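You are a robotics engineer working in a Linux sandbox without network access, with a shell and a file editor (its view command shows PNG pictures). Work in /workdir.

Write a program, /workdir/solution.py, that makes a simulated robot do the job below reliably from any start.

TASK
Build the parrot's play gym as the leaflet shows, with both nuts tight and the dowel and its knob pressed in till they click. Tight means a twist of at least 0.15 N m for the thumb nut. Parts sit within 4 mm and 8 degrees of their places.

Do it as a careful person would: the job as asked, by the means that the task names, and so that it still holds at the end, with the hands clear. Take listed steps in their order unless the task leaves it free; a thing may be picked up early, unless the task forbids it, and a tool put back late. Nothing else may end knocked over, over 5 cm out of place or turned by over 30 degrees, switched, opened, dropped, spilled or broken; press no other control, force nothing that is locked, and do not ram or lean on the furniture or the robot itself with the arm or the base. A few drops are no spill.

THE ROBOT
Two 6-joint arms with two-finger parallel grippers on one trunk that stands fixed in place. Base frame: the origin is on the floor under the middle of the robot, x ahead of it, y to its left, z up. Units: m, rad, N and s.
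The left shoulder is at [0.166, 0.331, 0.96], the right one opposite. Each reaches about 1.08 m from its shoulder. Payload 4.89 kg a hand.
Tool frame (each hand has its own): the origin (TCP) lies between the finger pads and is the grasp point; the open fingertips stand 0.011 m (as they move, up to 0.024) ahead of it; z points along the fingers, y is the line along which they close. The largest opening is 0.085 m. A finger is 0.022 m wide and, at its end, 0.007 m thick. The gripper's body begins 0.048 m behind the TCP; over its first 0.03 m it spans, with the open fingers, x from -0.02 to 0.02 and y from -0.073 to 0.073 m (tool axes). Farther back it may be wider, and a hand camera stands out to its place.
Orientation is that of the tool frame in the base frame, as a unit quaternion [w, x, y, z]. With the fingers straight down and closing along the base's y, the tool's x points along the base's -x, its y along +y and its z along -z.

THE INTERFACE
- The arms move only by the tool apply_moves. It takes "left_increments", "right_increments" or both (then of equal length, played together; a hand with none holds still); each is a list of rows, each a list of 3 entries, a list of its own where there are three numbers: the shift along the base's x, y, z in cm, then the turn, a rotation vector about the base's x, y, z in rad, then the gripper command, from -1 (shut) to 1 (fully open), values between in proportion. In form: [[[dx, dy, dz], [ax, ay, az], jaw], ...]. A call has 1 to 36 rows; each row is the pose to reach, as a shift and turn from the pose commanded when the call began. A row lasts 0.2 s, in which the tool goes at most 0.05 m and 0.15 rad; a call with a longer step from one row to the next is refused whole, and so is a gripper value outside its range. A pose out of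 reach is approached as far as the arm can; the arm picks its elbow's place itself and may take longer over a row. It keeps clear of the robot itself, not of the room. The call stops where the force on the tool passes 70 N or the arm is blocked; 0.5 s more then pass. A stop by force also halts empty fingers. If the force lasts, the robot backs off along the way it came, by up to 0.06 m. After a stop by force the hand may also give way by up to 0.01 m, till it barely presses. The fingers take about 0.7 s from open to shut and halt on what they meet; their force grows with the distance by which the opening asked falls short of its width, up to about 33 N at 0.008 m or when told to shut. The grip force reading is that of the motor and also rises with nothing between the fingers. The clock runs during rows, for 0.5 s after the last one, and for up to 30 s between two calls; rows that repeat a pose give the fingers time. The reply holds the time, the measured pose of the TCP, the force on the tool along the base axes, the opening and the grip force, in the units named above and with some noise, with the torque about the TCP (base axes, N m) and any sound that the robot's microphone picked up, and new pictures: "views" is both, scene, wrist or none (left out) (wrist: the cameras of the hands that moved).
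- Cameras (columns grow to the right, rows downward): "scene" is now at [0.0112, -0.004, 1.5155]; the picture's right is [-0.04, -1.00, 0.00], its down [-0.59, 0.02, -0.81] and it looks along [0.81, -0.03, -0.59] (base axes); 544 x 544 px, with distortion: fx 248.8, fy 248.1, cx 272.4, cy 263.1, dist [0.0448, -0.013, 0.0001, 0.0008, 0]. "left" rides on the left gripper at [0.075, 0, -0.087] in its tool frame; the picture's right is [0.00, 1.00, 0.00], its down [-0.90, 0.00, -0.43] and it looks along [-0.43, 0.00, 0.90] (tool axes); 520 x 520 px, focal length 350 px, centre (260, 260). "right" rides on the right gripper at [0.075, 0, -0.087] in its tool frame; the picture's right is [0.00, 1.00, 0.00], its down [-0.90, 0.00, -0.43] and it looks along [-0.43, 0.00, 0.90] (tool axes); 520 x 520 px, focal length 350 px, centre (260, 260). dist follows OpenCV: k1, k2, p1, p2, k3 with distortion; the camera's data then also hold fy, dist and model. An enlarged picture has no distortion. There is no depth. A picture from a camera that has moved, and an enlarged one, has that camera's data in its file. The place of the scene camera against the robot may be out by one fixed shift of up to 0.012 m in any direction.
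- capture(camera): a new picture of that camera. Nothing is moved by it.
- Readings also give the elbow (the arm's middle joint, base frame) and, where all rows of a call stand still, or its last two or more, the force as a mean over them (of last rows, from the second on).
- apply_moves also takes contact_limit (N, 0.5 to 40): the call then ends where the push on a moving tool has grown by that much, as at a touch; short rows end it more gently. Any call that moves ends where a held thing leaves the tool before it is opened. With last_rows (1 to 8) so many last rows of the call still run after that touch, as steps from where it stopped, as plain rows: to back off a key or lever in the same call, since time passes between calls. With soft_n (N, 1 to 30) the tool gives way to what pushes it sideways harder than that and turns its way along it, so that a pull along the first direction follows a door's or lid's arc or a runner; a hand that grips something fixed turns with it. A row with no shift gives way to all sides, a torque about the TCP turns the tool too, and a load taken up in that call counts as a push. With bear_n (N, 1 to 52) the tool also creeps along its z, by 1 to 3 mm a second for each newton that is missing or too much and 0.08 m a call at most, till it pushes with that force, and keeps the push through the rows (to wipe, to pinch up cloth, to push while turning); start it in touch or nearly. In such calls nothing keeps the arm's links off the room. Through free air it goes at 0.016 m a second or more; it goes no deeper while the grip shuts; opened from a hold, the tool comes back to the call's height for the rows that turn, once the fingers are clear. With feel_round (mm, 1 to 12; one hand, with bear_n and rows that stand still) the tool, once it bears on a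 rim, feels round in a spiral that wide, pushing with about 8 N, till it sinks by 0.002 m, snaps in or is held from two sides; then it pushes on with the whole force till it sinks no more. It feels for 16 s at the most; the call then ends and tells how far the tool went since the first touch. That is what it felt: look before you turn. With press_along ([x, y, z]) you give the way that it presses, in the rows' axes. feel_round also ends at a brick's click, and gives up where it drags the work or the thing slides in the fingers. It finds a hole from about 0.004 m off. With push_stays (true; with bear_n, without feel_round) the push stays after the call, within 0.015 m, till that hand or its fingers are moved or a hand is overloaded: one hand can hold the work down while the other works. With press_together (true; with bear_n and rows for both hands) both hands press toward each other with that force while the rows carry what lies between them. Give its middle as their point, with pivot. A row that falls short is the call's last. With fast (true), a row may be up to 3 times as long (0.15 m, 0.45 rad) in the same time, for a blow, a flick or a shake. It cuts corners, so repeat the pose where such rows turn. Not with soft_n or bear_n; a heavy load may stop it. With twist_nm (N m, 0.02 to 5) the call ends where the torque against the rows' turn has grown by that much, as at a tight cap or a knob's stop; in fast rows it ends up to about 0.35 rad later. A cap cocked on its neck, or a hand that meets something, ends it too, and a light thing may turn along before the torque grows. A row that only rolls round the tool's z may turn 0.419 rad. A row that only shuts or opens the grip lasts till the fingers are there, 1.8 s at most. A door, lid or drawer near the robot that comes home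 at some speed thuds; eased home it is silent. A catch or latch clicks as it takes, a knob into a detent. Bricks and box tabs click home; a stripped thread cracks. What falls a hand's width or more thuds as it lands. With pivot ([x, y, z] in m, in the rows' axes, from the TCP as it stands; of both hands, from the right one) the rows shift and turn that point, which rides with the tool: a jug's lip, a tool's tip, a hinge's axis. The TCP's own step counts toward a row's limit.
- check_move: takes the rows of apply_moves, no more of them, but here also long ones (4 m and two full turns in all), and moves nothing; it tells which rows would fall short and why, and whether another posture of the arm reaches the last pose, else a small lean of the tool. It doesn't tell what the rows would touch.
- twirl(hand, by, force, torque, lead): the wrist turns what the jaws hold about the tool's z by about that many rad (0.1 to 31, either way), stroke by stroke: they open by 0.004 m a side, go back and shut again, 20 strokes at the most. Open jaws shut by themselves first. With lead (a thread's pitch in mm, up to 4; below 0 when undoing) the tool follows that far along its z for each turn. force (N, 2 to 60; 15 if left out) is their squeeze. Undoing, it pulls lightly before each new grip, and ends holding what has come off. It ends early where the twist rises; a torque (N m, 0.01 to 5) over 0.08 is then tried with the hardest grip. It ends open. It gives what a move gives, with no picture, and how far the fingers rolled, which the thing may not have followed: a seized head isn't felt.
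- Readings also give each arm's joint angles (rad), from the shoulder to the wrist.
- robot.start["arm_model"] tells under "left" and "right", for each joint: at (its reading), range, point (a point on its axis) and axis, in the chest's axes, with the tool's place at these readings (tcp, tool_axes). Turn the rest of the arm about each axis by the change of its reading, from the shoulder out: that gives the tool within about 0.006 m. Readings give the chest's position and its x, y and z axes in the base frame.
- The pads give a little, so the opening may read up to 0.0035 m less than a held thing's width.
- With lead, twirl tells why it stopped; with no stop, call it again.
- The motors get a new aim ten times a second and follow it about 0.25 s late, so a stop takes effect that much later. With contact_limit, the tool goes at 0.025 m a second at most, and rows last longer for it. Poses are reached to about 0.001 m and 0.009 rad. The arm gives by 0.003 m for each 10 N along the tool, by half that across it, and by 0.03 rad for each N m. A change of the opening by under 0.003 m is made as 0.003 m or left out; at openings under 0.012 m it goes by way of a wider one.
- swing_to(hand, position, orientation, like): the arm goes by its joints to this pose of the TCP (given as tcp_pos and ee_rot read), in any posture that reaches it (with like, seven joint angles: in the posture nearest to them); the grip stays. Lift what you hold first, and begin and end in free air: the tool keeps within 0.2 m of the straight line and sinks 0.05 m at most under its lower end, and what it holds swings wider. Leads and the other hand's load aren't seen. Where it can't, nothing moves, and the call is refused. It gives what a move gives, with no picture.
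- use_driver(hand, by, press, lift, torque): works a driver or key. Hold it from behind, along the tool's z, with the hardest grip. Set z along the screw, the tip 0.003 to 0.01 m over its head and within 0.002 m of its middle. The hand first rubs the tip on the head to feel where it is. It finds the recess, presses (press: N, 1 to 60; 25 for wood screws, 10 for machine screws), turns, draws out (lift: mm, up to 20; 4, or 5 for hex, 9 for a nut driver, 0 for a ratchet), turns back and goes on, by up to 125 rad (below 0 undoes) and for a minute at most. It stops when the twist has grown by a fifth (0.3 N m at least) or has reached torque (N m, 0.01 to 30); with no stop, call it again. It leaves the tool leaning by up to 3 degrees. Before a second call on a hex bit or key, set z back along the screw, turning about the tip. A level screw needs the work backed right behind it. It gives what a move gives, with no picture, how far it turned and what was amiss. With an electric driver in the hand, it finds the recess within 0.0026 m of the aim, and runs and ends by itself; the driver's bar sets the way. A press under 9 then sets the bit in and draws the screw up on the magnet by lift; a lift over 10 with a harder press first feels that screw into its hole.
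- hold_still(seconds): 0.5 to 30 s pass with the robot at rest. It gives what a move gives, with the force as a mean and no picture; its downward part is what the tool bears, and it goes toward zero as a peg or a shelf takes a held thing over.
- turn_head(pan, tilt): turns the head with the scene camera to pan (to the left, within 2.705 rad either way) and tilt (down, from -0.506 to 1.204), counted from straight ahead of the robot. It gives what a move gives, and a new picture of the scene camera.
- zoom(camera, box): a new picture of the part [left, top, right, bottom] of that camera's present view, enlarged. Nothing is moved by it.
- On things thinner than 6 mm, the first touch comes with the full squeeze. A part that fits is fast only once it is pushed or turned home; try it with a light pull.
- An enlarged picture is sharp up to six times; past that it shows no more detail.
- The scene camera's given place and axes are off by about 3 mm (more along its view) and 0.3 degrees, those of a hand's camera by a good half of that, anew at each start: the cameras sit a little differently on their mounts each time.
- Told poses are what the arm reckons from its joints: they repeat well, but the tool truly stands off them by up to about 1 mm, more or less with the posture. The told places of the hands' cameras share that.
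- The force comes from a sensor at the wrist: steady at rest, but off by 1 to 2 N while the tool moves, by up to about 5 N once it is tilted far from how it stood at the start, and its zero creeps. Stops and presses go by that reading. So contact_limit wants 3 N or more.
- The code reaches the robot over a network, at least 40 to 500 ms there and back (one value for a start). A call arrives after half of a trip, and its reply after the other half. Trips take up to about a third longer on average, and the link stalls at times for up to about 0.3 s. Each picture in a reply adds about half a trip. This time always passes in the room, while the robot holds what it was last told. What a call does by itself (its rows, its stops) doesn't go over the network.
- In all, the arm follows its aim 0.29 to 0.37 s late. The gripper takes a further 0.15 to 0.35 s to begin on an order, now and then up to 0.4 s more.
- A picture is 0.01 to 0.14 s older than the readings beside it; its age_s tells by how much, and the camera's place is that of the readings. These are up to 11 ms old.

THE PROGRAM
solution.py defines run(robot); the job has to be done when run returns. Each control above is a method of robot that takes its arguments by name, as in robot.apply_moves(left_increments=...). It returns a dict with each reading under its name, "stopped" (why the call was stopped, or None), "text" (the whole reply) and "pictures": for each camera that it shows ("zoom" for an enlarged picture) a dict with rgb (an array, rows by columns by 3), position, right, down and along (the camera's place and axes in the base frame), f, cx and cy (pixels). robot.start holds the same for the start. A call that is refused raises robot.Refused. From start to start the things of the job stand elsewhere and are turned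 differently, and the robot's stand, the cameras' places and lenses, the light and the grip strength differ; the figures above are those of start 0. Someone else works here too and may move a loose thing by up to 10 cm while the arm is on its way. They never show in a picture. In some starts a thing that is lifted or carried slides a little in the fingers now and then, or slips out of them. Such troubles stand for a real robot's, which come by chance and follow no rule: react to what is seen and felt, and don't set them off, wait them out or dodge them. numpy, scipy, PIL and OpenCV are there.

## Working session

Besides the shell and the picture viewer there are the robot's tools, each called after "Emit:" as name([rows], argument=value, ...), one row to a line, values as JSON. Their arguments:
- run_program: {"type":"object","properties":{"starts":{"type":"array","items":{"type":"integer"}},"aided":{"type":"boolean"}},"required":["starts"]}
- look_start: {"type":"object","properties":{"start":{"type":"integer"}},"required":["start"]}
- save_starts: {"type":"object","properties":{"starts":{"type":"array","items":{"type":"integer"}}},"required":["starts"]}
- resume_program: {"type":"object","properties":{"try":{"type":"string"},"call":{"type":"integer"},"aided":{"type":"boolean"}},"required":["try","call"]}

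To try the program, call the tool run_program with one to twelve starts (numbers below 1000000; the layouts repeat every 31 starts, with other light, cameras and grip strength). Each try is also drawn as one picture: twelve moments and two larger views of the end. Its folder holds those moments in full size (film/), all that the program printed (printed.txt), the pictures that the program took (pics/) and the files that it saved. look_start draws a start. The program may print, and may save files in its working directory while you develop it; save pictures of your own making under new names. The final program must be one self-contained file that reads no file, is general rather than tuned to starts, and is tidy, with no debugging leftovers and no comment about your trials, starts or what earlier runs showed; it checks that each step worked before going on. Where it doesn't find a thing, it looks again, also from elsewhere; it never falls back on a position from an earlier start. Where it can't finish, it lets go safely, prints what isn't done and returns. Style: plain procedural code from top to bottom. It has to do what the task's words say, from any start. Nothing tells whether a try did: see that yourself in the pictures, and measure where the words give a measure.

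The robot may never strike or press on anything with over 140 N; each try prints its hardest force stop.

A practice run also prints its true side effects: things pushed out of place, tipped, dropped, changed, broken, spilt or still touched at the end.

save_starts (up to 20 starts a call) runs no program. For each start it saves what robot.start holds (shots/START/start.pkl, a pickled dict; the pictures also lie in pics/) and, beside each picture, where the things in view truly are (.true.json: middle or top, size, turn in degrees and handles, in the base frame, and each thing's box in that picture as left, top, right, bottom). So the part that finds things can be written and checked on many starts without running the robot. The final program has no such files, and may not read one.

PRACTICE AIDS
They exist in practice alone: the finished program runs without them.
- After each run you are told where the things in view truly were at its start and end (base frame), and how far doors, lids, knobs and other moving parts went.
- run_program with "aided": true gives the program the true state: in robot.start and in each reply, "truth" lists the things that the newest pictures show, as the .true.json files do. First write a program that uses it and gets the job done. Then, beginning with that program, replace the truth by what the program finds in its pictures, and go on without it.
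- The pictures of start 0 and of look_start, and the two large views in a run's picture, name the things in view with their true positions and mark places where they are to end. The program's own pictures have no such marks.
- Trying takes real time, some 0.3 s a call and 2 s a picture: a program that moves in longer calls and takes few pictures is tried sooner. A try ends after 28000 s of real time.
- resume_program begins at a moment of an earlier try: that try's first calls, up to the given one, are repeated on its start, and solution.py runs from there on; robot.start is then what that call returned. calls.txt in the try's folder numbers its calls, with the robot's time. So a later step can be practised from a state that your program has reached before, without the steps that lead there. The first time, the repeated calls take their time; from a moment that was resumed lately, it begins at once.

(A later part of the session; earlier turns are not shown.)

```bash
cd /workdir; cat src/85_fitting.py; sed -n 1,60p src/40_motion.py; cat dev/trace.py | head -80
```

```text
# ---------------------------------------------------------------- building in

def short_of_seat(name):
    return THINGS[name]["T"][2, 3] - seat_pose(name)[2, 3]


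def bear_down(hand, force, **options):
    """Push straight down with this force."""
    play(hand, [JOB["aim"][hand]] * 7, bear_n=force, press_along=[0, 0, -1], **options)


def ease_off(hand):
    """Take the push off again: the arm's aim has crept on beyond the tool while it pushed."""
    for _ in range(5):
        push = reading(hand, "wrist_force")[2] - JOB["free force"][hand]
        if push > 14:
            bear_down(hand, 6)
        elif push > 2:
            play(hand, [shifted(JOB["aim"][hand], Z * push * 0.5 * MM)] * 2)
    JOB["aim"][hand] = tool(hand)


def drag(name):
    """Press on a loose part with the shut fingertips and draw it into the open; False if that can't be done."""
    thing, plan = THINGS[name], None if THINGS[name]["on"] else plan_drag(name)
    if plan is None:
        return False
    hand, at, shift = plan
    set_jaw(hand, 0.0)
    travel(hand, shifted(at, Z * LIFT_OFF))
    thing["doubt"] = True
    if feel_along(hand, line(tool(hand), shifted(at, -0.012 * Z), 0.002), 4):
        at = tool(hand)
        play(hand, [at] * 3 + line(at, shifted(at, shift), 0.004), bear_n=7, press_along=[0, 0, -1])
        ease_off(hand)
        thing["T"] = shifted(thing["T"], shift)
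    go_straight(hand, shifted(tool(hand), Z * LIFT_OFF), 0.005)
    return True


def press_home(hand, forces):
    """Push down ever harder until a click is heard."""
    for force in forces:
        if not JOB["clicked"]:
            bear_down(hand, force)
    ease_off(hand)


def press_top(name):
    """Press on the part's top with the shut fingertips, held as upright as the reach allows."""
    thing, others = THINGS[name], solids([name, *THINGS[name]["mates"]])
    top = apply(thing["T"], thing["shape"]["high"] * Z)
    poses = [(hand, pointing(top, yaw, pitch) @ pose(-Z * reach_of_tips(0.0)))
             for hand in HANDS for yaw in range(-180, 180, 15) for pitch in range(0, 35, 4)]
    for hand, T in sorted(poses, key=lambda pair: pose_costs(*pair, LIFT_OFF) + 40 * pair[1][2, 2]):
        pressed = shifted(T, -0.012 * Z)
        if pose_costs(hand, T, LIFT_OFF) < np.inf and hand_room(hand, pressed, 0.0, others, 0.004) >= 0.004:
            set_jaw(hand, 0.0)
            travel(hand, shifted(T, Z * LIFT_OFF))
            feel_along(hand, line(tool(hand), shifted(T, -0.01 * Z), 0.002), 5)
            press_home(hand, (25, 40, 52))
            go_straight(hand, shifted(T, Z * LIFT_OFF))
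            return


def swing_limits(hand, name, T, opening):
    """How far (rad) the tool can swing about the nut's axis from the pose T, clockwise and back."""
    others, axis, limits = solids([name]), THINGS[name]["T"][:3, 3], []
    for way in (-1, 1):
        angle = 0.0
        while angle < 2.0:
            U = turned(T, way * (angle + 0.06) * Z, axis)
            if (posture(hand, U)["stretch"] > MAX_STRETCH - 0.008
                    or hand_room(hand, U, opening, others, 2 * MM) < LEAST_ROOM):
                break
            angle += 0.06
        limits.append(way * angle)
    return limits


def arc(T, axis, start, end, step=0.12):
    return [turned(T, angle * Z, axis) for angle in np.linspace(start, end, int(abs(end - start) / step) + 2)[1:]]


def tighten(hand, name):
    """Run the held nut down its stud, stroke by stroke, until it bears a twist; False if it never does."""
    thing, opening = THINGS[name], THINGS[name]["width"] + FINGER_GAP
    axis, T = thing["T"][:3, 3], tool(hand)
    grip = shifted(T, -Z * max(0.0, short_of_seat(name) - 2 * MM))
    end, start = swing_limits(hand, name, grip, opening)
    angle, turns = 0.0, 0.0
    for _ in range(int(25 * 2 * np.pi / (start - end)) if start - end > 0.3 else 0):
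        stopped = play(hand, arc(T, axis, angle, end), twist_nm=NUT_TWIST)
        reached = turn_between(T, tool(hand))[2]
        if stopped:
            reached -= 0.1
            play(hand, arc(T, axis, reached + 0.1, reached, 0.03) + [turned(T, reached * Z, axis)] * 2)
        twist = reading(hand, "wrist_torque")[2]
        turns += (angle - reached) / (2 * np.pi)
        height = seat_pose(name, max(0.0, thing["stop"] - turns * MM))[2, 3]
        thing.update(hand=None, on="base", T=pose([*axis[:2], height]))
        set_jaw(hand, opening)
        if stopped and twist - reading(hand, "wrist_torque")[2] > NUT_TWIST - 0.03:
            return True
        if turns > 10:
            break
        T, angle = grip, start
        glide(hand, arc(T, axis, reached, start))
        set_jaw(hand, 0.0)
        thing.update(hand=hand, in_hand=inverse(tool(hand)) @ thing["T"])
        check_hold(hand)
    return False


def thread_on(hand, name):
    """Find the dowel's tip with the held part's bore, trying round about if need be; False if it isn't found."""
    thing = THINGS[name]
    heights = thing["entry"] - np.arange(-3 * MM, min(12 * MM, thing["entry"] - thing["stop"]), 1.3 * MM)
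    for offset in [0 * X, *lathe([(3 * MM, 0)], 6), *lathe([(6 * MM, 0)], 12)]:
        poses = [seat_pose(name, height, offset) @ inverse(thing["in_hand"]) for height in heights]
        if feel_along(hand, line(tool(hand), poses[0], 0.003) + poses, 5):
            bear_down(hand, 8)
            ease_off(hand)
        if short_of_seat(name) < thing["entry"] - 4 * MM:
            return True
        go_straight(hand, shifted(tool(hand), Z * 0.005))
    return False


def work_in(hand, name, goal):
    """Lower the lined-up part to its goal, feeling for the way in if it is held up; False if it stays out."""
    thing = THINGS[name]
    enough, top, threaded = thing["stop"] + 1.5 * MM, thing["entry"] + HOVER, "dowel" in thing["mates"]
    if threaded:
        if not thread_on(hand, name):
            return False
        top = short_of_seat(name)
    lower(hand, name, goal, top, thing["entry"], 5)
    before = np.inf
    while enough < short_of_seat(name) < before - 2 * MM:
        before = short_of_seat(name)
        bear_down(hand, 10)
    if short_of_seat(name) > enough and not threaded:
        bear_down(hand, 12, feel_round=4)
    ease_off(hand)
    beside_stud = thing["kind"] == "nut" and short_of_seat(name) < 0
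    return short_of_seat(name) < max(enough, thing["entry"] - 7.5 * MM) and not beside_stud


def press_dowel(hand):
    """Press the held dowel home; hard only if the fingers have room to slide down to its collar."""
    thing, T = THINGS["dowel"], tool(hand)
    fingertips = apply(T, hand_shapes(in_mm(thing["width"]))[0]["cloud"])[:, 2].min()
    low = shifted(T, Z * (seat_pose("dowel")[2, 3] + 0.004 - fingertips))
    backed = in_reach(hand, low) and hand_room(hand, low, thing["width"], solids(), LEAST_ROOM) >= LEAST_ROOM
    press_home(hand, (18, 30, 42, 52) if backed else (16,))


def insert(name):
    """Bring the held part to its seat; if it stays out, draw it back and aim a little beside."""
    thing, hand = THINGS[name], THINGS[name]["hand"]
    JOB["clicked"], top = False, thing["entry"] + HOVER
    for offset in [0 * X] if "dowel" in thing["mates"] else 2.5 * MM * np.array([0 * X, X, -X, Y, -Y]):
        goal = functools.partial(seat_pose, name, offset=offset)
        line_up(hand, name, goal, top, True)
        if work_in(hand, name, goal):
            return
        if feel_along(hand, line(tool(hand), shifted(tool(hand), Z * max(0.0, top - short_of_seat(name))), 0.004), 18):
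            return
    raise Mishap(f"the {name} does not go in")


def make_fast(name):
    """Tighten or press home the part that is at its seat, if it is of that kind, and let go of it."""
    thing, hand = THINGS[name], THINGS[name]["hand"]
    if thing["kind"] == "nut":
        if hand is None:
            thing["T"], seat = seat_pose(name, max(0.0, short_of_seat(name))), dict(seat_site(name), lift=0.0)
            plan = choose_grip(seat, seat)
            if not (plan and take(name, plan)):
                raise Mishap(f"there is no grip for turning the {name}")
            hand = plan["hand"]
        thing["fast"] = tighten(hand, name)
    if hand:
        if thing["kind"] == "dowel":
            press_dowel(hand)
        thing.update(T=seat_pose(name, max(0.0, short_of_seat(name))), on="base")
        let_go(hand, name)
    if thing["kind"] in ("dowel", "knob"):
        if not JOB["clicked"]:
            press_top(name)
        thing["fast"] = JOB["clicked"]


def true_up(name):
    """Take the dowel by its top or by its knob and set it upright, for it can lean in its hole."""
    thing = THINGS[name]
    for _ in range(3):
        off = see_top(name)
        if np.linalg.norm(off) < 0.002:
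            return
        place = site(name, thing["T"], 0.0, solids([name, "dowel"]))
        for costs in place["costs"].values():
            costs[place["at"][..., 2, 3] < THINGS["base"]["T"][2, 3] + 0.135] = np.inf
        plan = choose_grip(place, place)
        if plan is None:
            raise Mishap(f"there is no grip for setting the {name} upright")
        hand, at, opening = plan["hand"], plan["take"], plan["width"] + FINGER_GAP
        travel(hand, plan["hover"])
        set_jaw(hand, opening)
        if not feel_along(hand, line(tool(hand), at, 0.005) + [at], 7):
            set_jaw(hand, 0.0)
            play(hand, line(at, shifted(at, -off), MM) + [shifted(at, -off)] * 2)
            set_jaw(hand, opening)
            thing["T"] = THINGS["base"]["T"] @ thing["seat"]
        go_straight(hand, shifted(plan["hover"], -off), 0.012)


# ---------------------------------------------------------------- the arms

def call(action, **arguments):
    try:
        reply = getattr(JOB["robot"], action)(**arguments)
    except JOB["robot"].Refused as refusal:
        raise Mishap(f"{action} was refused: {refusal}") from refusal
    if "left_tcp_pos" in reply:
        JOB["reading"] = reply
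    JOB["clicked"] |= any(sound in str(reply.get("heard")) for sound in ("click", "snap"))
    return reply


def other(hand):
    return HANDS[hand == "left"]


def reading(hand, what):
    return np.array(JOB["reading"][f"{hand}_{what}"], float)


def tool(hand):
    w, x, y, z = reading(hand, "ee_rot")
    return pose(reading(hand, "tcp_pos"), Rotation.from_quat([x, y, z, w]).as_rotvec())


def pointing(xyz, yaw=0.0, pitch=0.0):
    """A tool pose with the fingers down, tipped forward by pitch and swung left by yaw (degrees)."""
    return pose(xyz) @ spin(Z, yaw) @ spin(Y, 180 - pitch)


PARKED = {"left": pointing((0.42, 0.55, 1.12)), "right": pointing((0.42, -0.55, 1.12))}


def wrist_frame(hand, place, fingers):
    """For tool places and finger directions: the wrist's middle, the arm's plane and its fifth axis."""
    side = 1 if hand == "left" else -1
    wrist = place - 0.242 * fingers
    dx, dy = wrist[..., 0] - 0.06, wrist[..., 1] - 0.42 * side
    angle = np.arctan2(dy, dx) + side * np.arcsin(np.minimum(0.134 / np.hypot(dx, dy), 1))
    across = np.stack([-np.sin(angle), np.cos(angle), 0 * angle], -1)
    return wrist, across, unit(np.cross(fingers, across))


def posture(hand, T):
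    """How the arm stands at tool poses T: its stretch, its last joint and where its links lie."""
    side = 1 if hand == "left" else -1
    fingers, back = T[..., :3, 2], -T[..., :3, 0]
    wrist, across, fifth = wrist_frame(hand, T[..., :3, 3], fingers)
    shoulder, knuckle = np.array([0.06, 0.42 * side, 0.96]), wrist - 0.1 * fifth
    span = knuckle + 0.134 * side * across - shoulder
    stretch = np.linalg.norm(span, axis=-1)
    roll = np.arctan2((np.cross(fifth, back) * fingers).sum(-1), (fifth * back).sum(-1))
    on_span = (stretch ** 2 + 0.425 ** 2 - 0.392 ** 2) / (2 * stretch)
    elbow = (shoulder + unit(span) * on_span[..., None]
             + unit(np.cross(span, across)) * np.sqrt(np.maximum(0.425 ** 2 - on_span ** 2, 0))[..., None])
    forearm = unit(shoulder + span - elbow)
    fit = ((stretch > 0.24) & (np.abs((fingers * across).sum(-1)) < 0.88) & (np.abs(roll) < 2.97)
           & ((forearm * fifth).sum(-1) > -0.75) & ((forearm * fingers).sum(-1) > -0.6))
    return dict(stretch=np.where(fit, stretch, 9.0), roll=roll,
import json as _js
_CFG = _js.load(open("/workdir/dev/cfg.json")) if "_CFG" not in globals() else _CFG
_LOG = None
def _say(*a):
    global _LOG
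    line = "[%d %.0fs] " % (JOB["robot"].n + JOB.get("n0", 0), JOB["reading"]["time_s"]) + " ".join(str(x) for x in a)
    if type(JOB["robot"]._r).__name__ == "Replay":
        print(line); return
    if _LOG is None:
        _LOG = open("trace.txt", "w"); open("cfg_used.json", "w").write(_js.dumps(_CFG))
    _LOG.write(line + "\n"); _LOG.flush()
def _d(A, B):
    """B against A: shift mm, turn deg"""
    return "d(%.1f %.1f %.1f | %.1f %.1f %.1f)" % (*((B[:3, 3] - A[:3, 3]) * 1000), *np.degrees(turn_between(A, B)))
def _desc(hand, T):
    f = T[:3, 2]
    return "t%.0f a%.0f %s s%.3f" % (np.degrees(np.arccos(min(1, -f[2]))), np.degrees(np.arctan2(f[1], f[0])), 'over' if T[2, 0] > 0.05 else 'undr', posture(hand, T)['stretch'])
def _wrap(name, after, before=None):
    if name not in globals(): return
    f = globals()[name]
    def g(*a, **k):
        s = before(*a, **k) if before else None
        try:
            r = f(*a, **k)
        except Mishap as e:
            if not getattr(e, "told", False):
                e.told = True; _say("MISHAP in", name, e)
            raise
        if after: after(r, s, *a, **k)
        return r
    globals()[name] = g
def _save(tag):
    if type(JOB["robot"]._r).__name__ == "Replay": return
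    _os.makedirs("ck", exist_ok=True)
    _pk.dump((THINGS, {k: v for k, v in JOB.items() if k not in ("robot", "reading")}, JOB["robot"].n), open("ck/%d.pkl" % (JOB["robot"].n + JOB.get("n0", 0)), "wb"))
    _say("== checkpoint", tag)
def _plan(p, s, name, *a, **k):
    _say("plan", name, None if p is None else "%s c%.1f %s -> %s %s grip %s (%.0fs)" % (p["hand"], p["cost"], _desc(p["hand"], p["take"]), _desc(p["hand"], p["leave"]), "" if p["final"] else "STAGE" + _p(p["target"]["T"]), ((inverse(p["target"]["T"]) @ p["leave"])[:3, 3] * 1000).round(), _tm.process_time() - s))
_wrap("plan_move", lambda p, s, *a, **k: JOB.get("quiet") or _plan(p, s, *a, **k), lambda *a, **k: _tm.process_time())
_wrap("fetch_early", lambda p, s, name: JOB.pop("quiet"), lambda name: JOB.update(quiet=True))
_wrap("take", None, lambda name, plan: JOB.get("quiet") and _plan(plan, _tm.process_time(), "EARLY " + name))
_wrap("plan_askew", lambda p, s, name: _say("plan ASKEW", name, p and p["source"]["gap"]))
_wrap("plan_clearing", lambda p, s, name: _say("plan CLEARING", name, p and p["source"]["name"]))
_wrap("see_top", lambda r, s, name: _say(" top off", name, (1000 * r).round(1)))
_wrap("has_moved", lambda r, s, name, tiles: r and _say(" has moved", name, _true(name)))
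_wrap("thread_on", lambda r, s, hand, name: _say(" threaded", r, "calls", JOB["robot"].n - s, _force(hand), "short %.1f of %.1f" % (1000 * short_of_seat(name), 1000 * THINGS[name]["entry"])), lambda *a: JOB["robot"].n)
_wrap("sight", lambda r, s, view, name: _say(" sight", name, r, _d(s, THINGS[name]["T"]), _true(name)), lambda view, name: THINGS[name]["T"])
_NM = {'base': 'play gym base', 'post': 'perch post', 'perch': 'long perch', 'side': 'ladder side', 'cup': 'feed cup', 'nut': 'thumb nut'}
def _true(name):
    """believed less true (aided tries)"""
    t = THINGS[name]
    if not JOB.get("truth") or t["T"] is None: return ""
    c = [u for u in JOB["truth"] if u["name"] == _NM.get(t["kind"]) or (t["kind"] not in _NM and (t["colour"] in u["name"] or t["kind"] in ("dowel", "knob")) and (t["kind"] in u["name"] or t["kind"] == "hexagon"))]
    if not c: return "true?"
    m = apply(t["T"], t["shape"]["middle"])
    u = min(c, key=lambda u: np.linalg.norm(m - u["centre"]))
    return "ERR(%.1f %.1f %.1f t%s)" % (*((m - u["centre"]) * 1000), u["tilt"])
_LAST = {}
_wrap("likeliest", lambda r, s, fits: _LAST.update(fits=fits))
_wrap("likeness", lambda r, s, name, *a, **k: _LAST.setdefault("like", []).append((name, *r)))
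_wrap("fit_in_hand", lambda r, s, view, name: _say(" in hand", " ".join("%.2f" % f[1] for f in _LAST["fits"]), _d(s, THINGS[name]["T"]), _true(name)), lambda view, name: view["tool"] @ THINGS[name]["in_hand"])
_wrap("fit_base", lambda r, s, *a: (not r or gap_between(s, THINGS["base"]["T"]) > 0.02) and _say(" base", r, _d(s, THINGS["base"]["T"]), _true("base")), lambda *a: THINGS["base"]["T"])
_wrap("fit_mate", lambda r, s, view, name, *a, **k: (gap_between(s, THINGS[name]["T"]) > 0.07 or name == 'dowel' and s is not THINGS[name]['T']) and _say(" mate", name, _d(s, THINGS[name]["T"]), "lean %.2f" % lean(THINGS[name]["T"])), lambda view, name, *a, **k: THINGS[name]["T"])
def _force(hand): return "F%s T%s o%.1f" % (reading(hand, "wrist_force").round(1), reading(hand, "wrist_torque").round(2), reading(hand, "opening") * 1000)
_wrap("lower", lambda r, s, hand, name, *a: _say(" lower short %.1f" % (r * 1000), "dF", (reading(hand, "wrist_force") - s).round(1), "stopped" if JOB["reading"]["stopped"] else "-"), lambda hand, *a: reading(hand, "wrist_force"))
_wrap("take", lambda r, s, name, plan: _say(" take", r, _force(plan["hand"])))
def _insp(r, s, view, name):
    fits = [f[1:] for f in _LAST["like"]]
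    T, sc = max(fits, key=lambda f: f[1] + 0.05 * (f is fits[0]))
    _say(" inspect", name, r, "%.2f (rival %.2f)" % (sc, max([0] + [f[1] for f in fits if abs(f[0][2, 3] - T[2, 3]) > 0.002])), _d(seat_pose(name), T), _true(name))
_wrap("inspect", _insp, lambda *a: _LAST.update(like=[]))
def _m(name, T): return "None" if T is None else "(%.0f %.0f %.0f y%.0f l%.0f)" % (*(apply(T, THINGS[name]["shape"]["middle"]) * 1000), heading(T), lean(T))
_wrap("confirm", lambda r, s, name, guesses, first: _say(" confirm", first["camera"], [_m(name, T) for T in guesses], "->", _m(name, r[0]), "%.2f" % r[1], "all", ["%.2f" % f[1] for f in _LAST["fits"]][:6], "own", _LAST.get("own")))
_wrap("own_outline", lambda r, s, *a: _LAST.update(own=int(max(r, -1) * 1000)))
_wrap("take_stock", lambda r, s, *a: _say(" stock"), lambda *a: _LAST.update(like=[]))
_wrap("plan_drag", lambda p, s, name: _say("plan DRAG", name, _m(name, THINGS[name]["T"]), p and (p[0], _desc(p[0], p[1]), _p(p[1]), (1000 * p[2]).round()), "%.0fs" % (_tm.process_time() - s)), lambda *a: _tm.process_time())
_wrap("plan_shift", lambda p, s, name, *a: _plan(p, s, "SHIFT " + name), lambda *a: _tm.process_time())
_wrap("learn_cameras", lambda r, s, *a: _say("cameras", r, _true("base")))
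_wrap("bear_down", lambda r, s, hand, force, *a, **k: _say(" bear", force, k, _d(s, tool(hand)), _force(hand), "short %.1f" % (1000 * short_of_seat(held_by(hand))) if held_by(hand) else ""), lambda hand, *a, **k: tool(hand))
_wrap("tighten", lambda r, s, hand, name: _say(" tight", r, "after %d calls" % (JOB["robot"].n - s), _force(hand), "short %.1f" % (1000 * short_of_seat(name))), lambda *a: JOB["robot"].n)
```

```bash
cd /workdir; sed -n 60,299p src/40_motion.py
```

```text
    return dict(stretch=np.where(fit, stretch, 9.0), roll=roll,
                chain=[wrist + 0.09 * fingers, wrist, knuckle, shoulder + span, elbow])


def from_shoulders(points):
    """How far the points lie from the nearer shoulder, seen from above."""
    return np.hypot(points[..., 0] - 0.06, np.abs(points[..., 1]) - 0.42)


def in_reach(hand, T):
    return posture(hand, T)["stretch"] < MAX_STRETCH


def rolled(hand, place, fingers, roll):
    """The tool pose with this place, finger direction and angle of the last joint."""
    fifth = wrist_frame(hand, place, fingers)[2]
    x = -(fifth * np.cos(roll) + np.cross(fingers, fifth) * np.sin(roll))
    return frame(x, np.cross(fingers, x), fingers, place)


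def gap_between(A, B):
    """The distance between two poses, in rows."""
    return max(np.linalg.norm(A[:3, 3] - B[:3, 3]) / 0.04, np.linalg.norm(turn_between(A, B)) / 0.13)


def line(A, B, step=0.04):
    """Poses on the straight way from A to B, A left out."""
    shift, turn = B[:3, 3] - A[:3, 3], turn_between(A, B)
    count = int(max(np.linalg.norm(shift) / step, gap_between(A, B))) + 1
    return [shifted(turned(A, turn * k / count, A[:3, 3]), shift * k / count) for k in range(1, count + 1)]


def sweep(hand, A, B):
    """Poses from A to B, A left out, with the last joint turning evenly and so within its range."""
    rolls = [posture(hand, T)["roll"] for T in (A, B)]
    count = int(max(gap_between(A, B), abs(rolls[1] - rolls[0]) / 0.13)) + 1
    while True:
        poses = [rolled(hand, A[:3, 3] * (1 - t) + B[:3, 3] * t, unit(A[:3, 2] * (1 - t) + B[:3, 2] * t),
                        rolls[0] * (1 - t) + rolls[1] * t) for t in np.arange(1, count + 1) / count]
        worst = max(map(gap_between, [A] + poses, poses))
        if worst < 1.1 or count > 150:
            return poses
        count = int(count * worst) + 1


def held_by(hand):
    return next((name for name, thing in THINGS.items() if thing["hand"] == hand), None)


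def check_hold(hand, stopped=None):
    """Bring the held thing's pose up to date; if it has left the fingers, say so."""
    name = held_by(hand)
    if name is None:
        return
    thing = THINGS[name]
    thing["T"] = tool(hand) @ thing["in_hand"]
    if reading(hand, "opening") < 0.45 * thing["width"] or "left the tool" in (stopped or ""):
        thing.update(hand=None, last=thing["T"], T=None, on=None)
        JOB["jaw"][hand] = 0.0
        raise Mishap(f"the {name} has slipped out of the fingers")


def play(hand, poses, **options):
    """Run through tool poses; returns why the arm stopped early, or None."""
    jaw = float(np.clip(2 * JOB["jaw"][hand] / FULL_OPENING - 1, -1, 1))
    if gap_between(JOB["aim"][hand], poses[0]) > 1.1:
        poses = line(JOB["aim"][hand], poses[0]) + poses[1:]
    for first in range(0, len(poses), 35):
        aim, part = JOB["aim"][hand], poses[first:first + 35]
        rows = [[(100 * (T[:3, 3] - aim[:3, 3])).tolist(), turn_between(aim, T).tolist(), jaw] for T in part]
        reply = call("apply_moves", **{hand + "_increments": rows}, **options)
        JOB["aim"][hand] = tool(hand) if reply["stopped"] else part[-1]
        check_hold(hand, reply["stopped"])
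        if reply["stopped"]:
            return reply["stopped"]
    return None


def glide(hand, poses):
    """Run through poses in free air and come to rest at the last."""
    JOB["aim"][hand] = tool(hand)
    stopped = play(hand, poses + poses[-1:])
    if stopped:
        raise Mishap(f"the {hand} arm was stopped: {stopped}")
    JOB["free force"][hand] = reading(hand, "wrist_force")[2]


def go_straight(hand, T, step=0.02):
    glide(hand, line(tool(hand), T, step))


def set_jaw(hand, opening):
    JOB["jaw"][hand] = opening
    play(hand, [JOB["aim"][hand]])


# ---------------------------------------------------------------- clearance and routes

def solids(skip=()):
    """All that stands about, as (shape, pose, margin)."""
    return [(thing["shape"], thing["T"], 0.0) for name, thing in THINGS.items()
            if thing["T"] is not None and thing["hand"] is None and name not in skip]


def settle(name, T):
    """Give a thing its new pose; what stands on it goes along."""
    change = T @ inverse(THINGS[name]["T"])
    for thing in THINGS.values():
        if thing["on"] == name and thing["T"] is not None:
            thing["T"] = change @ thing["T"]
    THINGS[name]["T"] = T


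def near_depth(shape, T, points, limit):
    """How far the nearest of the points lies outside the shape, up to a limit."""
    points = (points - T[:3, 3]) @ T[:3, :3]
    points = points[((points > shape["low"] - limit) & (points < shape["high"] + limit)).all(1)]
    return min(limit, depth_outside(shape, points).min()) if len(points) else limit


def room(shape, T, others, limit):
    """The shape's clearance from the other solids, up to a limit."""
    skin, middle = apply(T, shape["skin"]), apply(T, shape["middle"])
    low, high = skin.min(0) - limit, skin.max(0) + limit
    for solid, U, _ in others:
        if np.linalg.norm(apply(U, solid["middle"]) - middle) < shape["size"] + solid["size"] + limit:
            cloud = apply(U, solid["cloud"])
            if (cloud.max(0) > low).all() and (cloud.min(0) < high).all():
                limit = near_depth(solid, U, skin, limit)
                if limit > 0:
                    limit = near_depth(shape, T, apply(U, solid["skin"]), limit)
                if limit <= 0:
                    break
    return limit


def link_balls(hand, T):
    chain = posture(hand, T)["chain"]
    return np.vstack([np.linspace(a, b, 8 if b is chain[-1] else 3) for a, b in zip(chain, chain[1:])])


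def hand_room(hand, T, opening, others, limit=0.02, load=None):
    """The clearance of the arm, the hand and its load (shape, pose in the hand) at the tool pose T."""
    balls = link_balls(hand, T)
    other_arm = np.vstack([link_balls(other(hand), PARKED[other(hand)]), PARKED[other(hand)][:3, 3]])
    limit = min(limit, balls[:, 2].min() - LINK_RADIUS - JOB["table"],
                balls[:, 1].min() - LINK_RADIUS - JOB["right end"],
                np.linalg.norm(balls[:, None] - other_arm, axis=2).min() - 3 * LINK_RADIUS)
    for shape, U, _ in others:
        if np.linalg.norm(balls - apply(U, shape["middle"]), axis=1).min() < shape["size"] + LINK_RADIUS + limit:
            limit = min(limit, near_depth(shape, U, balls, limit + 2 * LINK_RADIUS) - LINK_RADIUS)
    pads, body = hand_shapes(in_mm(opening))
    for shape, U in [(pads, T), (body, T)] + ([(load[0], T @ load[1])] if load else []):
        if limit > 0:
            limit = room(shape, U, others, limit)
    return min(limit, apply(T, body["cloud"])[:, 2].min() - JOB["table"] + 2 * MM)


def drawn_in(hand, T):
    """The pose T, drawn towards the shoulder as far as its reach asks."""
    towards = unit([0.06 - T[0, 3], (0.42 if hand == "left" else -0.42) - T[1, 3], 0])
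    for distance in np.arange(0, 0.3, 0.01):
        if posture(hand, shifted(T, towards * distance))["stretch"] < MAX_STRETCH - 0.01:
            return shifted(T, towards * distance)
    return T


def ways(hand, start, goal, laden):
    """Lists of poses by which to go from start to goal; with a load, first those that keep it low over the table."""
    def raised(T, z):
        return drawn_in(hand, shifted(T, Z * max(0.0, z - T[2, 3])))

    def exposure(stops):
        return sum(gap_between(A, B) * (A[2, 3] + B[2, 3] - 2 * lowest + 0.06) for A, B in zip(stops, stops[1:]))

    lowest = min(start[2, 3], goal[2, 3])
    vias = [[]] + [[raised(start, z), raised(goal, z)] for z in np.arange(lowest + 0.02, 1.22, 0.03)]
    behind = unit((start - goal)[:3, 3] * [1, 1, 0] - MM * X)
    for z, back, way in itertools.product(lowest + np.array([0.0, 0.025, 0.06, 0.1]), (0.05, 0.09, 0.14, 0.2),
                                          (behind, unit(behind - 1.1 * X), -X)):
        if laden and z < goal[2, 3] - 0.02:
            foot = drawn_in(hand, shifted(goal, back * way + Z * (z - goal[2, 3])))
            vias += [[raised(start, z), foot], [raised(start, z), foot, raised(foot, goal[2, 3])]]
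    luck = np.random.default_rng(0)
    for _ in range(80):
        a, b = [raised(shifted(T, luck.uniform([-0.12, -0.08, 0], [0.02, 0.08, 0])), T[2, 3] + luck.uniform(0, 0.25))
                for T in (start, goal)]
        middle = pointing((a[:3, 3] + b[:3, 3]) / 2 + luck.uniform([-0.2, -0.1, 0], [0, 0.1, 0.1]), 0, 20)
        vias.append([a, drawn_in(hand, middle), b] if luck.random() < 0.4 else [a, b])
    found = [[start, *via, goal] for via in vias]
    return sorted(found, key=exposure) if laden else found


def route(hand, goal, berths=(0.016,)):
    """Poses that lead to the goal clear of all that is known, slowly with a load or a narrow berth; or None."""
    start, others, name = tool(hand), solids(), held_by(hand)
    load = (THINGS[name]["shape"], THINGS[name]["in_hand"]) if name else None
    opening = float(reading(hand, "opening"))

    def spare(T, limit):
        floor = [apply(T @ U, shape["cloud"])[:, 2].min() - JOB["table"]
                 for shape, U in [(hand_shapes(0)[0], np.eye(4))] + ([load] if load else [])]
        return min(hand_room(hand, T, opening, others, limit, load), *floor)

    ends = [(T[:3, 3], spare(T, 0.02) - 1.5 * MM) for T in (start, goal)]
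    most = max(MAX_STRETCH + 0.005, posture(hand, start)["stretch"] + 0.002)

    def clear(poses, berth):
        if posture(hand, np.array(poses))["stretch"].max() > most:
            return False
        for k in np.argsort(np.arange(len(poses)) * 0.618 % 1):
            for T in line(poses[k - 1] if k else start, poses[k], max(berth, 0.008)):
                wanted = min(berth, *[own + 0.1 * np.linalg.norm(T[:3, 3] - end) for end, own in ends])
                if spare(T, berth + MM) < wanted:
                    return False
        return True

    joins = [line] * bool(load) + [functools.partial(sweep, hand)]      # on a line, the load stays level
    for berth, stops, join in itertools.product(berths, ways(hand, start, goal, bool(load)), joins):
        poses = [T for A, B in zip(stops, stops[1:]) if gap_between(A, B) > 1e-3 or B is goal for T in join(A, B)]
        if clear(poses, berth):
            slow = load or berth < 0.01
            return [T for A, B in zip([start] + poses, poses) for T in line(A, B, 0.014)] if slow else poses
    return None


def travel(hand, goal):
    if goal is not PARKED[hand]:
        park(other(hand))
    poses = route(hand, goal, (0.016, 0.008, 0.003))
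    if poses is None:
        raise Mishap(f"the {hand} arm finds no clear way")
    glide(hand, poses)


def park(hand):
    if gap_between(tool(hand), PARKED[hand]) > 0.5:
        travel(hand, PARKED[hand])
```

```bash
cd /workdir; cat src/80_handling.py; cat dev/ed.py; sed -n 80,140p dev/trace.py
```

```text
# ---------------------------------------------------------------- taking and placing

def feel_along(hand, poses, limit):
    """Run through poses until the tool meets something; True if it did."""
    return play(hand, poses, contact_limit=limit) is not None


def take(name, plan):
    """Pick the part up; False if it lies otherwise than was planned for."""
    hand, thing, source = plan["hand"], THINGS[name], plan["source"]
    opening = plan["width"] + source["gap"]
    JOB["jaw"][hand] = min(opening, JOB["jaw"][hand])
    travel(hand, plan["hover"])
    if not sight(look(hand), name):
        thing["doubt"] = THINGS[thing["on"] or name]["doubt"] = True
        raise Mishap(f"the {name} is not where it was")
    change = thing["T"] @ inverse(source["T"])
    at, hover = change @ plan["take"], change @ plan["hover"]
    if gap_between(at, plan["take"]) > 0.04:
        source = dict(source, T=thing["T"], gripped=change @ source["gripped"], others=solids([name]))
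        if not in_reach(hand, at) or access(hand, source, at, plan["width"])[0] is None:
            return False
    JOB["jaw"][hand] = opening
    glide(hand, line(tool(hand), hover) + [hover] * 2)
    if not feel_along(hand, line(hover, at, 0.005) + [at], 7):
        set_jaw(hand, 0.0)
    width = float(reading(hand, "opening"))
    if JOB["jaw"][hand] == 0 and -0.004 < width - plan["width"] < 0.002:
        thing.update(hand=hand, width=width,
                     in_hand=inverse(tool(hand)) @ at @ inverse(plan["leave"]) @ plan["target"]["T"])
        if not feel_along(hand, line(at, shifted(at, Z * source["lift"]), 0.004), 18):
            thing["on"] = None
            return True
    thing.update(hand=None, doubt=True)
    set_jaw(hand, opening)
    go_straight(hand, hover)
    raise Mishap(f"the fingers did not get the {name} up")


def size_up(hand, name, built_in):
    """Measure the held part, and what it is to go onto, in one picture."""
    thing, view = THINGS[name], look(hand)
    fit_in_hand(view, name)
    held = [(thing["shape"], thing["T"], MM)]
    if built_in and not fit_base(view, held):
        raise Mishap("the base is not where it was")
    for mate in thing["mates"] if built_in else ():
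        fit_mate(view, mate, held)


def line_up(hand, name, goal, height, built_in):
    """Carry the part to a height over its goal, with a look on the way in case it has slid down."""
    thing = THINGS[name]
    travel(hand, drawn_in(hand, goal(height + SLIDE) @ inverse(thing["in_hand"])))
    size_up(hand, name, built_in)
    for allowed in (0.002, 0.002, 0.0025, 0.003):
        T = goal(height) @ inverse(thing["in_hand"])
        JOB["aim"][hand] = tool(hand)
        if posture(hand, T)["stretch"] > MAX_STRETCH + 0.003:
            raise Mishap(f"the {name} has shifted too far in the fingers")
        over = shifted(T, Z * max(0.0, tool(hand)[2, 3] - T[2, 3]) / 2)
        if feel_along(hand, line(tool(hand), over, 0.005) + line(over, T, 0.005) + [T], 6):
            go_straight(hand, shifted(tool(hand), Z * 0.015))
        size_up(hand, name, built_in)
        if farthest(thing["shape"], goal(height), thing["T"]) < allowed:
            return
    raise Mishap(f"the {name} cannot be lined up")


def lower(hand, name, goal, top, entry, limit):
    """Lower the part towards its goal until it meets something; returns how far it stays short."""
    thing, heights, height = THINGS[name], [top, top], top
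    while height > -4 * MM:
        height -= 1.3 * MM if height < 6 * MM or -5 * MM < height - entry < 3 * MM else 3.5 * MM
        heights.append(height)
    feel_along(hand, [goal(height) @ inverse(thing["in_hand"]) for height in heights], limit)
    return thing["T"][2, 3] - goal(0.0)[2, 3]


def let_go(hand, name):
    """Open the fingers and draw the hand away from the part."""
    thing = THINGS[name]
    thing.update(hand=None, last=thing["T"])
    opening = thing["width"] + FINGER_GAP
    set_jaw(hand, opening)
    away = way_out(hand, tool(hand), opening, [(thing["shape"], thing["T"], 0.0)], solids([name]))[0]
    go_straight(hand, shifted(tool(hand), -0.05 * tool(hand)[:3, 2]) if away is None else away, 0.012)


def lay_down(name, T):
    """Put the held part down at a resting pose."""
    thing, hand = THINGS[name], THINGS[name]["hand"]

    def goal(height):
        return shifted(T, Z * height)

    line_up(hand, name, goal, HOVER, False)
    lower(hand, name, goal, HOVER, 0.0, 3.5)
    let_go(hand, name)
    thing["T"] = T


def regard_as(name, plan):
    """Of the held part's like turns, go by the one that the plan has chosen."""
    THINGS[name]["in_hand"] = inverse(plan["leave"]) @ plan["target"]["T"]
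    check_hold(plan["hand"])


def put_aside(name):
    """Lay the held part down wherever its grip allows; False if that is nowhere."""
    plan = plan_shift(name)
    if plan:
        regard_as(name, plan)
        lay_down(name, plan["target"]["T"])
    return plan is not None


def set_down_as_held(name):
    """Lower the held part onto a free spot just as it hangs in the fingers, and let it topple if it will."""
    thing, hand = THINGS[name], THINGS[name]["hand"]
    cloud = apply(thing["T"], thing["shape"]["cloud"])
    foot = np.r_[cloud[:, :2].mean(0), cloud[:, 2].min()]
    spots = sorted(free_spots(name, solids(), 20), key=lambda spot: not on_table(spot, 1.5 * thing["shape"]["size"]))
    goals = (shifted(tool(hand), spot + 0.03 * Z - foot) for spot in spots)
    goal = next((T for T in goals if in_reach(hand, T) and route(hand, T, (0.016, 0.008))), None)
    if goal is None:
        raise Mishap(f"there is no place to lay the {name} down")
    travel(hand, goal)
    feel_along(hand, line(goal, shifted(goal, -0.035 * Z), 0.003), 4)
    let_go(hand, name)
    thing["doubt"] = True


def empty_hands(but=None):
    """Lay down whatever is held, but for one part."""
    for name in map(held_by, HANDS):
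        if name not in (None, but) and not put_aside(name):
            set_down_as_held(name)
            take_stock()


def carry_out(plan):
    """Pick up the part that the plan is for, and lay it down unless it is bound for its seat; False if not taken."""
    name = plan["source"]["name"]
    if not take(name, plan):
        return False
    if not plan["final"]:
        lay_down(name, plan["target"]["T"])
    return True


def remoteness(T):
    """How far the farther post stands from the shoulder on its side, with the base at the pose T."""
    return max(EASY_REACH, *from_shoulders(apply(T, np.c_[POST_HOLES, (0, 0)] * MM)))


def best_shift(cost, others):
    """A clear shift of the base that lowers the cost of its pose without crowding other things much; or None."""
    shape, start = THINGS["base"]["shape"], THINGS["base"]["T"]
    berth = max(MM, room(shape, start, others, 0.007) - MM)

    def burden(shift):
        T = shifted(start, shift)
        return cost(T) + 0.2 * np.linalg.norm(shift) - sum(room(shape, T, [solid], 0.025) for solid in others)

    shifts = [(burden(shift), *shift) for shift in box(np.arange(-0.1, 0.05, 0.01), np.arange(-0.08, 0.09, 0.01), [0])
              if cost(shifted(start, shift)) < cost(start) - 0.012]
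    worst = burden(0 * X) - 0.008
    for value, *shift in sorted(shifts):
        path = line(start, shifted(start, shift), 0.008)
        if value < worst and all(room(shape, T, others, berth) >= berth for T in path):
            return np.array(shift)
    return None


def on_strip(pitch):
    """The tool pose with a fingertip in each of the base's two slots."""
    tips = np.array([*np.mean(LADDER_SLOTS, 0), BASE_TOP - 5.5 + 11 * np.sin(np.radians(pitch))]) * MM
    return THINGS["base"]["T"] @ pointing(tips, 0, pitch) @ pose(-Z * reach_of_tips(STRIP))


def slide_base(cost):
    """Slide the base to a pose of less cost, held by the strip between its empty slots; False if that can't be done."""
    base, opening = THINGS["base"], STRIP + 0.0055
    riders = [name for name in ORDER if THINGS[name]["on"] == "base"]
    others = solids(["base", *riders])
    shift = None if any(THINGS[name]["kind"] == "side" for name in riders) else best_shift(cost, others)
    holds = [] if shift is None else [
        (pose_costs(hand, on_strip(pitch), 0.08), hand, pitch) for hand in HANDS for pitch in range(0, 40, 5)
        if all(in_reach(hand, T) and hand_room(hand, T, opening, others, 0.005) >= 0.005
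               for T in line(on_strip(pitch), shifted(on_strip(pitch), shift), 0.015))]
    if not holds or min(holds)[0] == np.inf:
        return False
    _, hand, pitch = min(holds)
    JOB["jaw"][hand] = opening
    travel(hand, shifted(on_strip(pitch), Z * 0.04))
    if not fit_base(look(hand)):
        raise Mishap("the base is not where it was")
    go_straight(hand, shifted(on_strip(pitch), Z * 0.012), 0.01)
    feel_along(hand, line(tool(hand), on_strip(pitch), 0.002) + [on_strip(pitch)], 5)
    set_jaw(hand, 0.0)
    at = tool(hand)
    if abs(reading(hand, "opening") - STRIP) < 0.004:
        feel_along(hand, line(at, shifted(at, shift), 0.004) + [shifted(at, shift)], 25)
        settle("base", shifted(base["T"], (tool(hand) - at)[:3, 3] * [1, 1, 0]))
    set_jaw(hand, opening)
    go_straight(hand, shifted(tool(hand), Z * 0.04), 0.01)
    if not fit_base(look(hand)):
        raise Mishap("the base has not come along")
    return True


def sub(f,a,b):
    f=f if '/' in f else __import__('glob').glob('/workdir/src/%s*'%f)[0]
    s=open(f).read(); assert s.count(a)==1,(f,s.count(a),a); open(f,'w').write(s.replace(a,b))
def redef(f,name,text):
    """replace the top-level function"""
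    import re
    f=f if '/' in f else __import__('glob').glob('/workdir/src/%s*'%f)[0]
    s=open(f).read(); m=re.search(r'^def %s\(.*?(?=^(?:def |@|# ---|[A-Z_]+ =)|\Z)'%name,s,re.S|re.M); assert m,name
    open(f,'w').write(s[:m.start()]+(text.strip('\n')+'\n\n\n' if text.strip() else '')+s[m.end():])
_wrap("tighten", lambda r, s, hand, name: _say(" tight", r, "after %d calls" % (JOB["robot"].n - s), _force(hand), "short %.1f" % (1000 * short_of_seat(name))), lambda *a: JOB["robot"].n)
_wrap("locate", lambda r, s, name, *a: _say(" locate", name, r, _m(name, THINGS[name]["T"]), THINGS[name]["on"], _true(name)))
_wrap("locate_board", lambda r, s, name: _say(" locate board", name, _p(THINGS[name]["T"]), _true(name)))
_wrap("slide_base", lambda r, s, c: s is not THINGS["base"]["T"] and _say(" drawn near", _d(s, THINGS["base"]["T"]), _true("base"), "%.3f" % remoteness(THINGS["base"]["T"])), lambda c: THINGS["base"]["T"])
_wrap("feel_along", lambda r, s, hand, poses, limit: limit == 25 and _say(" drag", r, _force(hand)))
_wrap("build_in", None, lambda name: _save(name))
_wrap("take_stock", None, lambda *a: any(t["T"] is None or t["doubt"] for t in THINGS.values()) and _save("stock"))
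for _n in ("advance", "travel", "glide", "play", "insert", "lay_down", "line_up", "make_fast", "fetch", "put_aside"): _wrap(_n, None)
_call0 = call
def call(action, **k):
    r = _call0(action, **k)
    if r.get("truth"): JOB["truth"] = r["truth"]["things"] if isinstance(r["truth"], dict) else r["truth"]
    extra = [l for l in r.get("text", "").split("\n") if not l.startswith(("left_", "right_", "time_s", "chest", "head pan", "taken", "left joints", "right joints", "truth")) and "as much as was asked" not in l and l != r.get("stopped")]
    if extra and action not in ("capture", "zoom", "turn_head"): _say("  text:", " / ".join(extra)[:300])
    if r.get("stopped") and "asked" not in r["stopped"]: _say("  STOP", r["stopped"])
    return r
def _begin(robot):
    """Set up, from a checkpoint if the config names one; True if resumed."""
    robot = _Rec(robot)
    if not _CFG.get("load"):
        _set_up0(robot); return False
    things, job, n = _pk.load(open(_CFG["load"], "rb"))
    THINGS.clear(); THINGS.update(things); JOB.clear(); JOB.update(job)
    for t in THINGS.values():
        if t["kind"] in shapes(): t["shape"] = shapes()[t["kind"]]
    JOB.setdefault("clicked", False); JOB.setdefault("free force", {})
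    for name, kind_name, colour, seat, mates, entry in leaflet_steps():
        THINGS[name].update(seat=pose((seat + BASE_TOP * Z) * MM), mates=mates, entry=entry * MM, stop=STOPS.get(kind_name, 0) * MM)
    JOB.update(robot=robot, n0=n + job.get("n0", 0), reading=robot.start)
    if "left_tcp_pos" not in robot.start: call("hold_still", seconds=0.5)
    return True
_set_up0 = set_up

def _sj(r, s, hand, opening):
    if s is not None: _say("  twist drop %.2f" % (s - reading(hand, "wrist_torque")[2]))
_wrap("set_jaw", _sj, lambda hand, opening: reading(hand, "wrist_torque")[2] if JOB.pop("twisted", None) and opening > 0 else None)
_play0 = play
def play(hand, poses, **k):
    r = _play0(hand, poses, **k)
    if r and "twist_nm" in k: JOB["twisted"] = True
    return r

# ---- faults on purpose, to practise the recovery
_travel0 = travel
def travel(hand, goal):
    name = held_by(hand)
    if name is None or not _CFG.get("drop") or goal is PARKED[hand] or THINGS[name].get("dropped"): return _travel0(hand, goal)
    rng = JOB.setdefault("rng", np.random.default_rng([_CFG.get("seed", 0), int(abs(JOB["robot"].start["left_tcp_pos"][0]) * 1e4)]))
    THINGS[name]["dropped"] = True
    if rng.random() > _CFG["drop"].get(THINGS[name]["kind"], _CFG["drop"].get("*", 0)): return _travel0(hand, goal)
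    park(other(hand))
    poses = route(hand, goal)
    if poses is None: return _travel0(hand, goal)
    k = int(rng.integers(0, max(1, min(len(poses), 33) - 2)))
    aim = tool(hand); wide = float(np.clip(2 * (THINGS[name]["width"] + 0.012) / FULL_OPENING - 1, -1, 1))
    part = (poses + poses[-1:] * 4)[:k + 4]
    rows = [[(100 * (T[:3, 3] - aim[:3, 3])).tolist(), turn_between(aim, T).tolist(), -1.0 if i < k else wide] for i, T in enumerate(part)]
    call("apply_moves", **{hand + "_increments": rows[:36]})
    JOB["aim"][hand] = tool(hand)
    _say("DROP", name, "row %d of %d" % (k, len(poses)), _m(name, tool(hand) @ THINGS[name]["in_hand"]))
    set_jaw(hand, 0.0)
```

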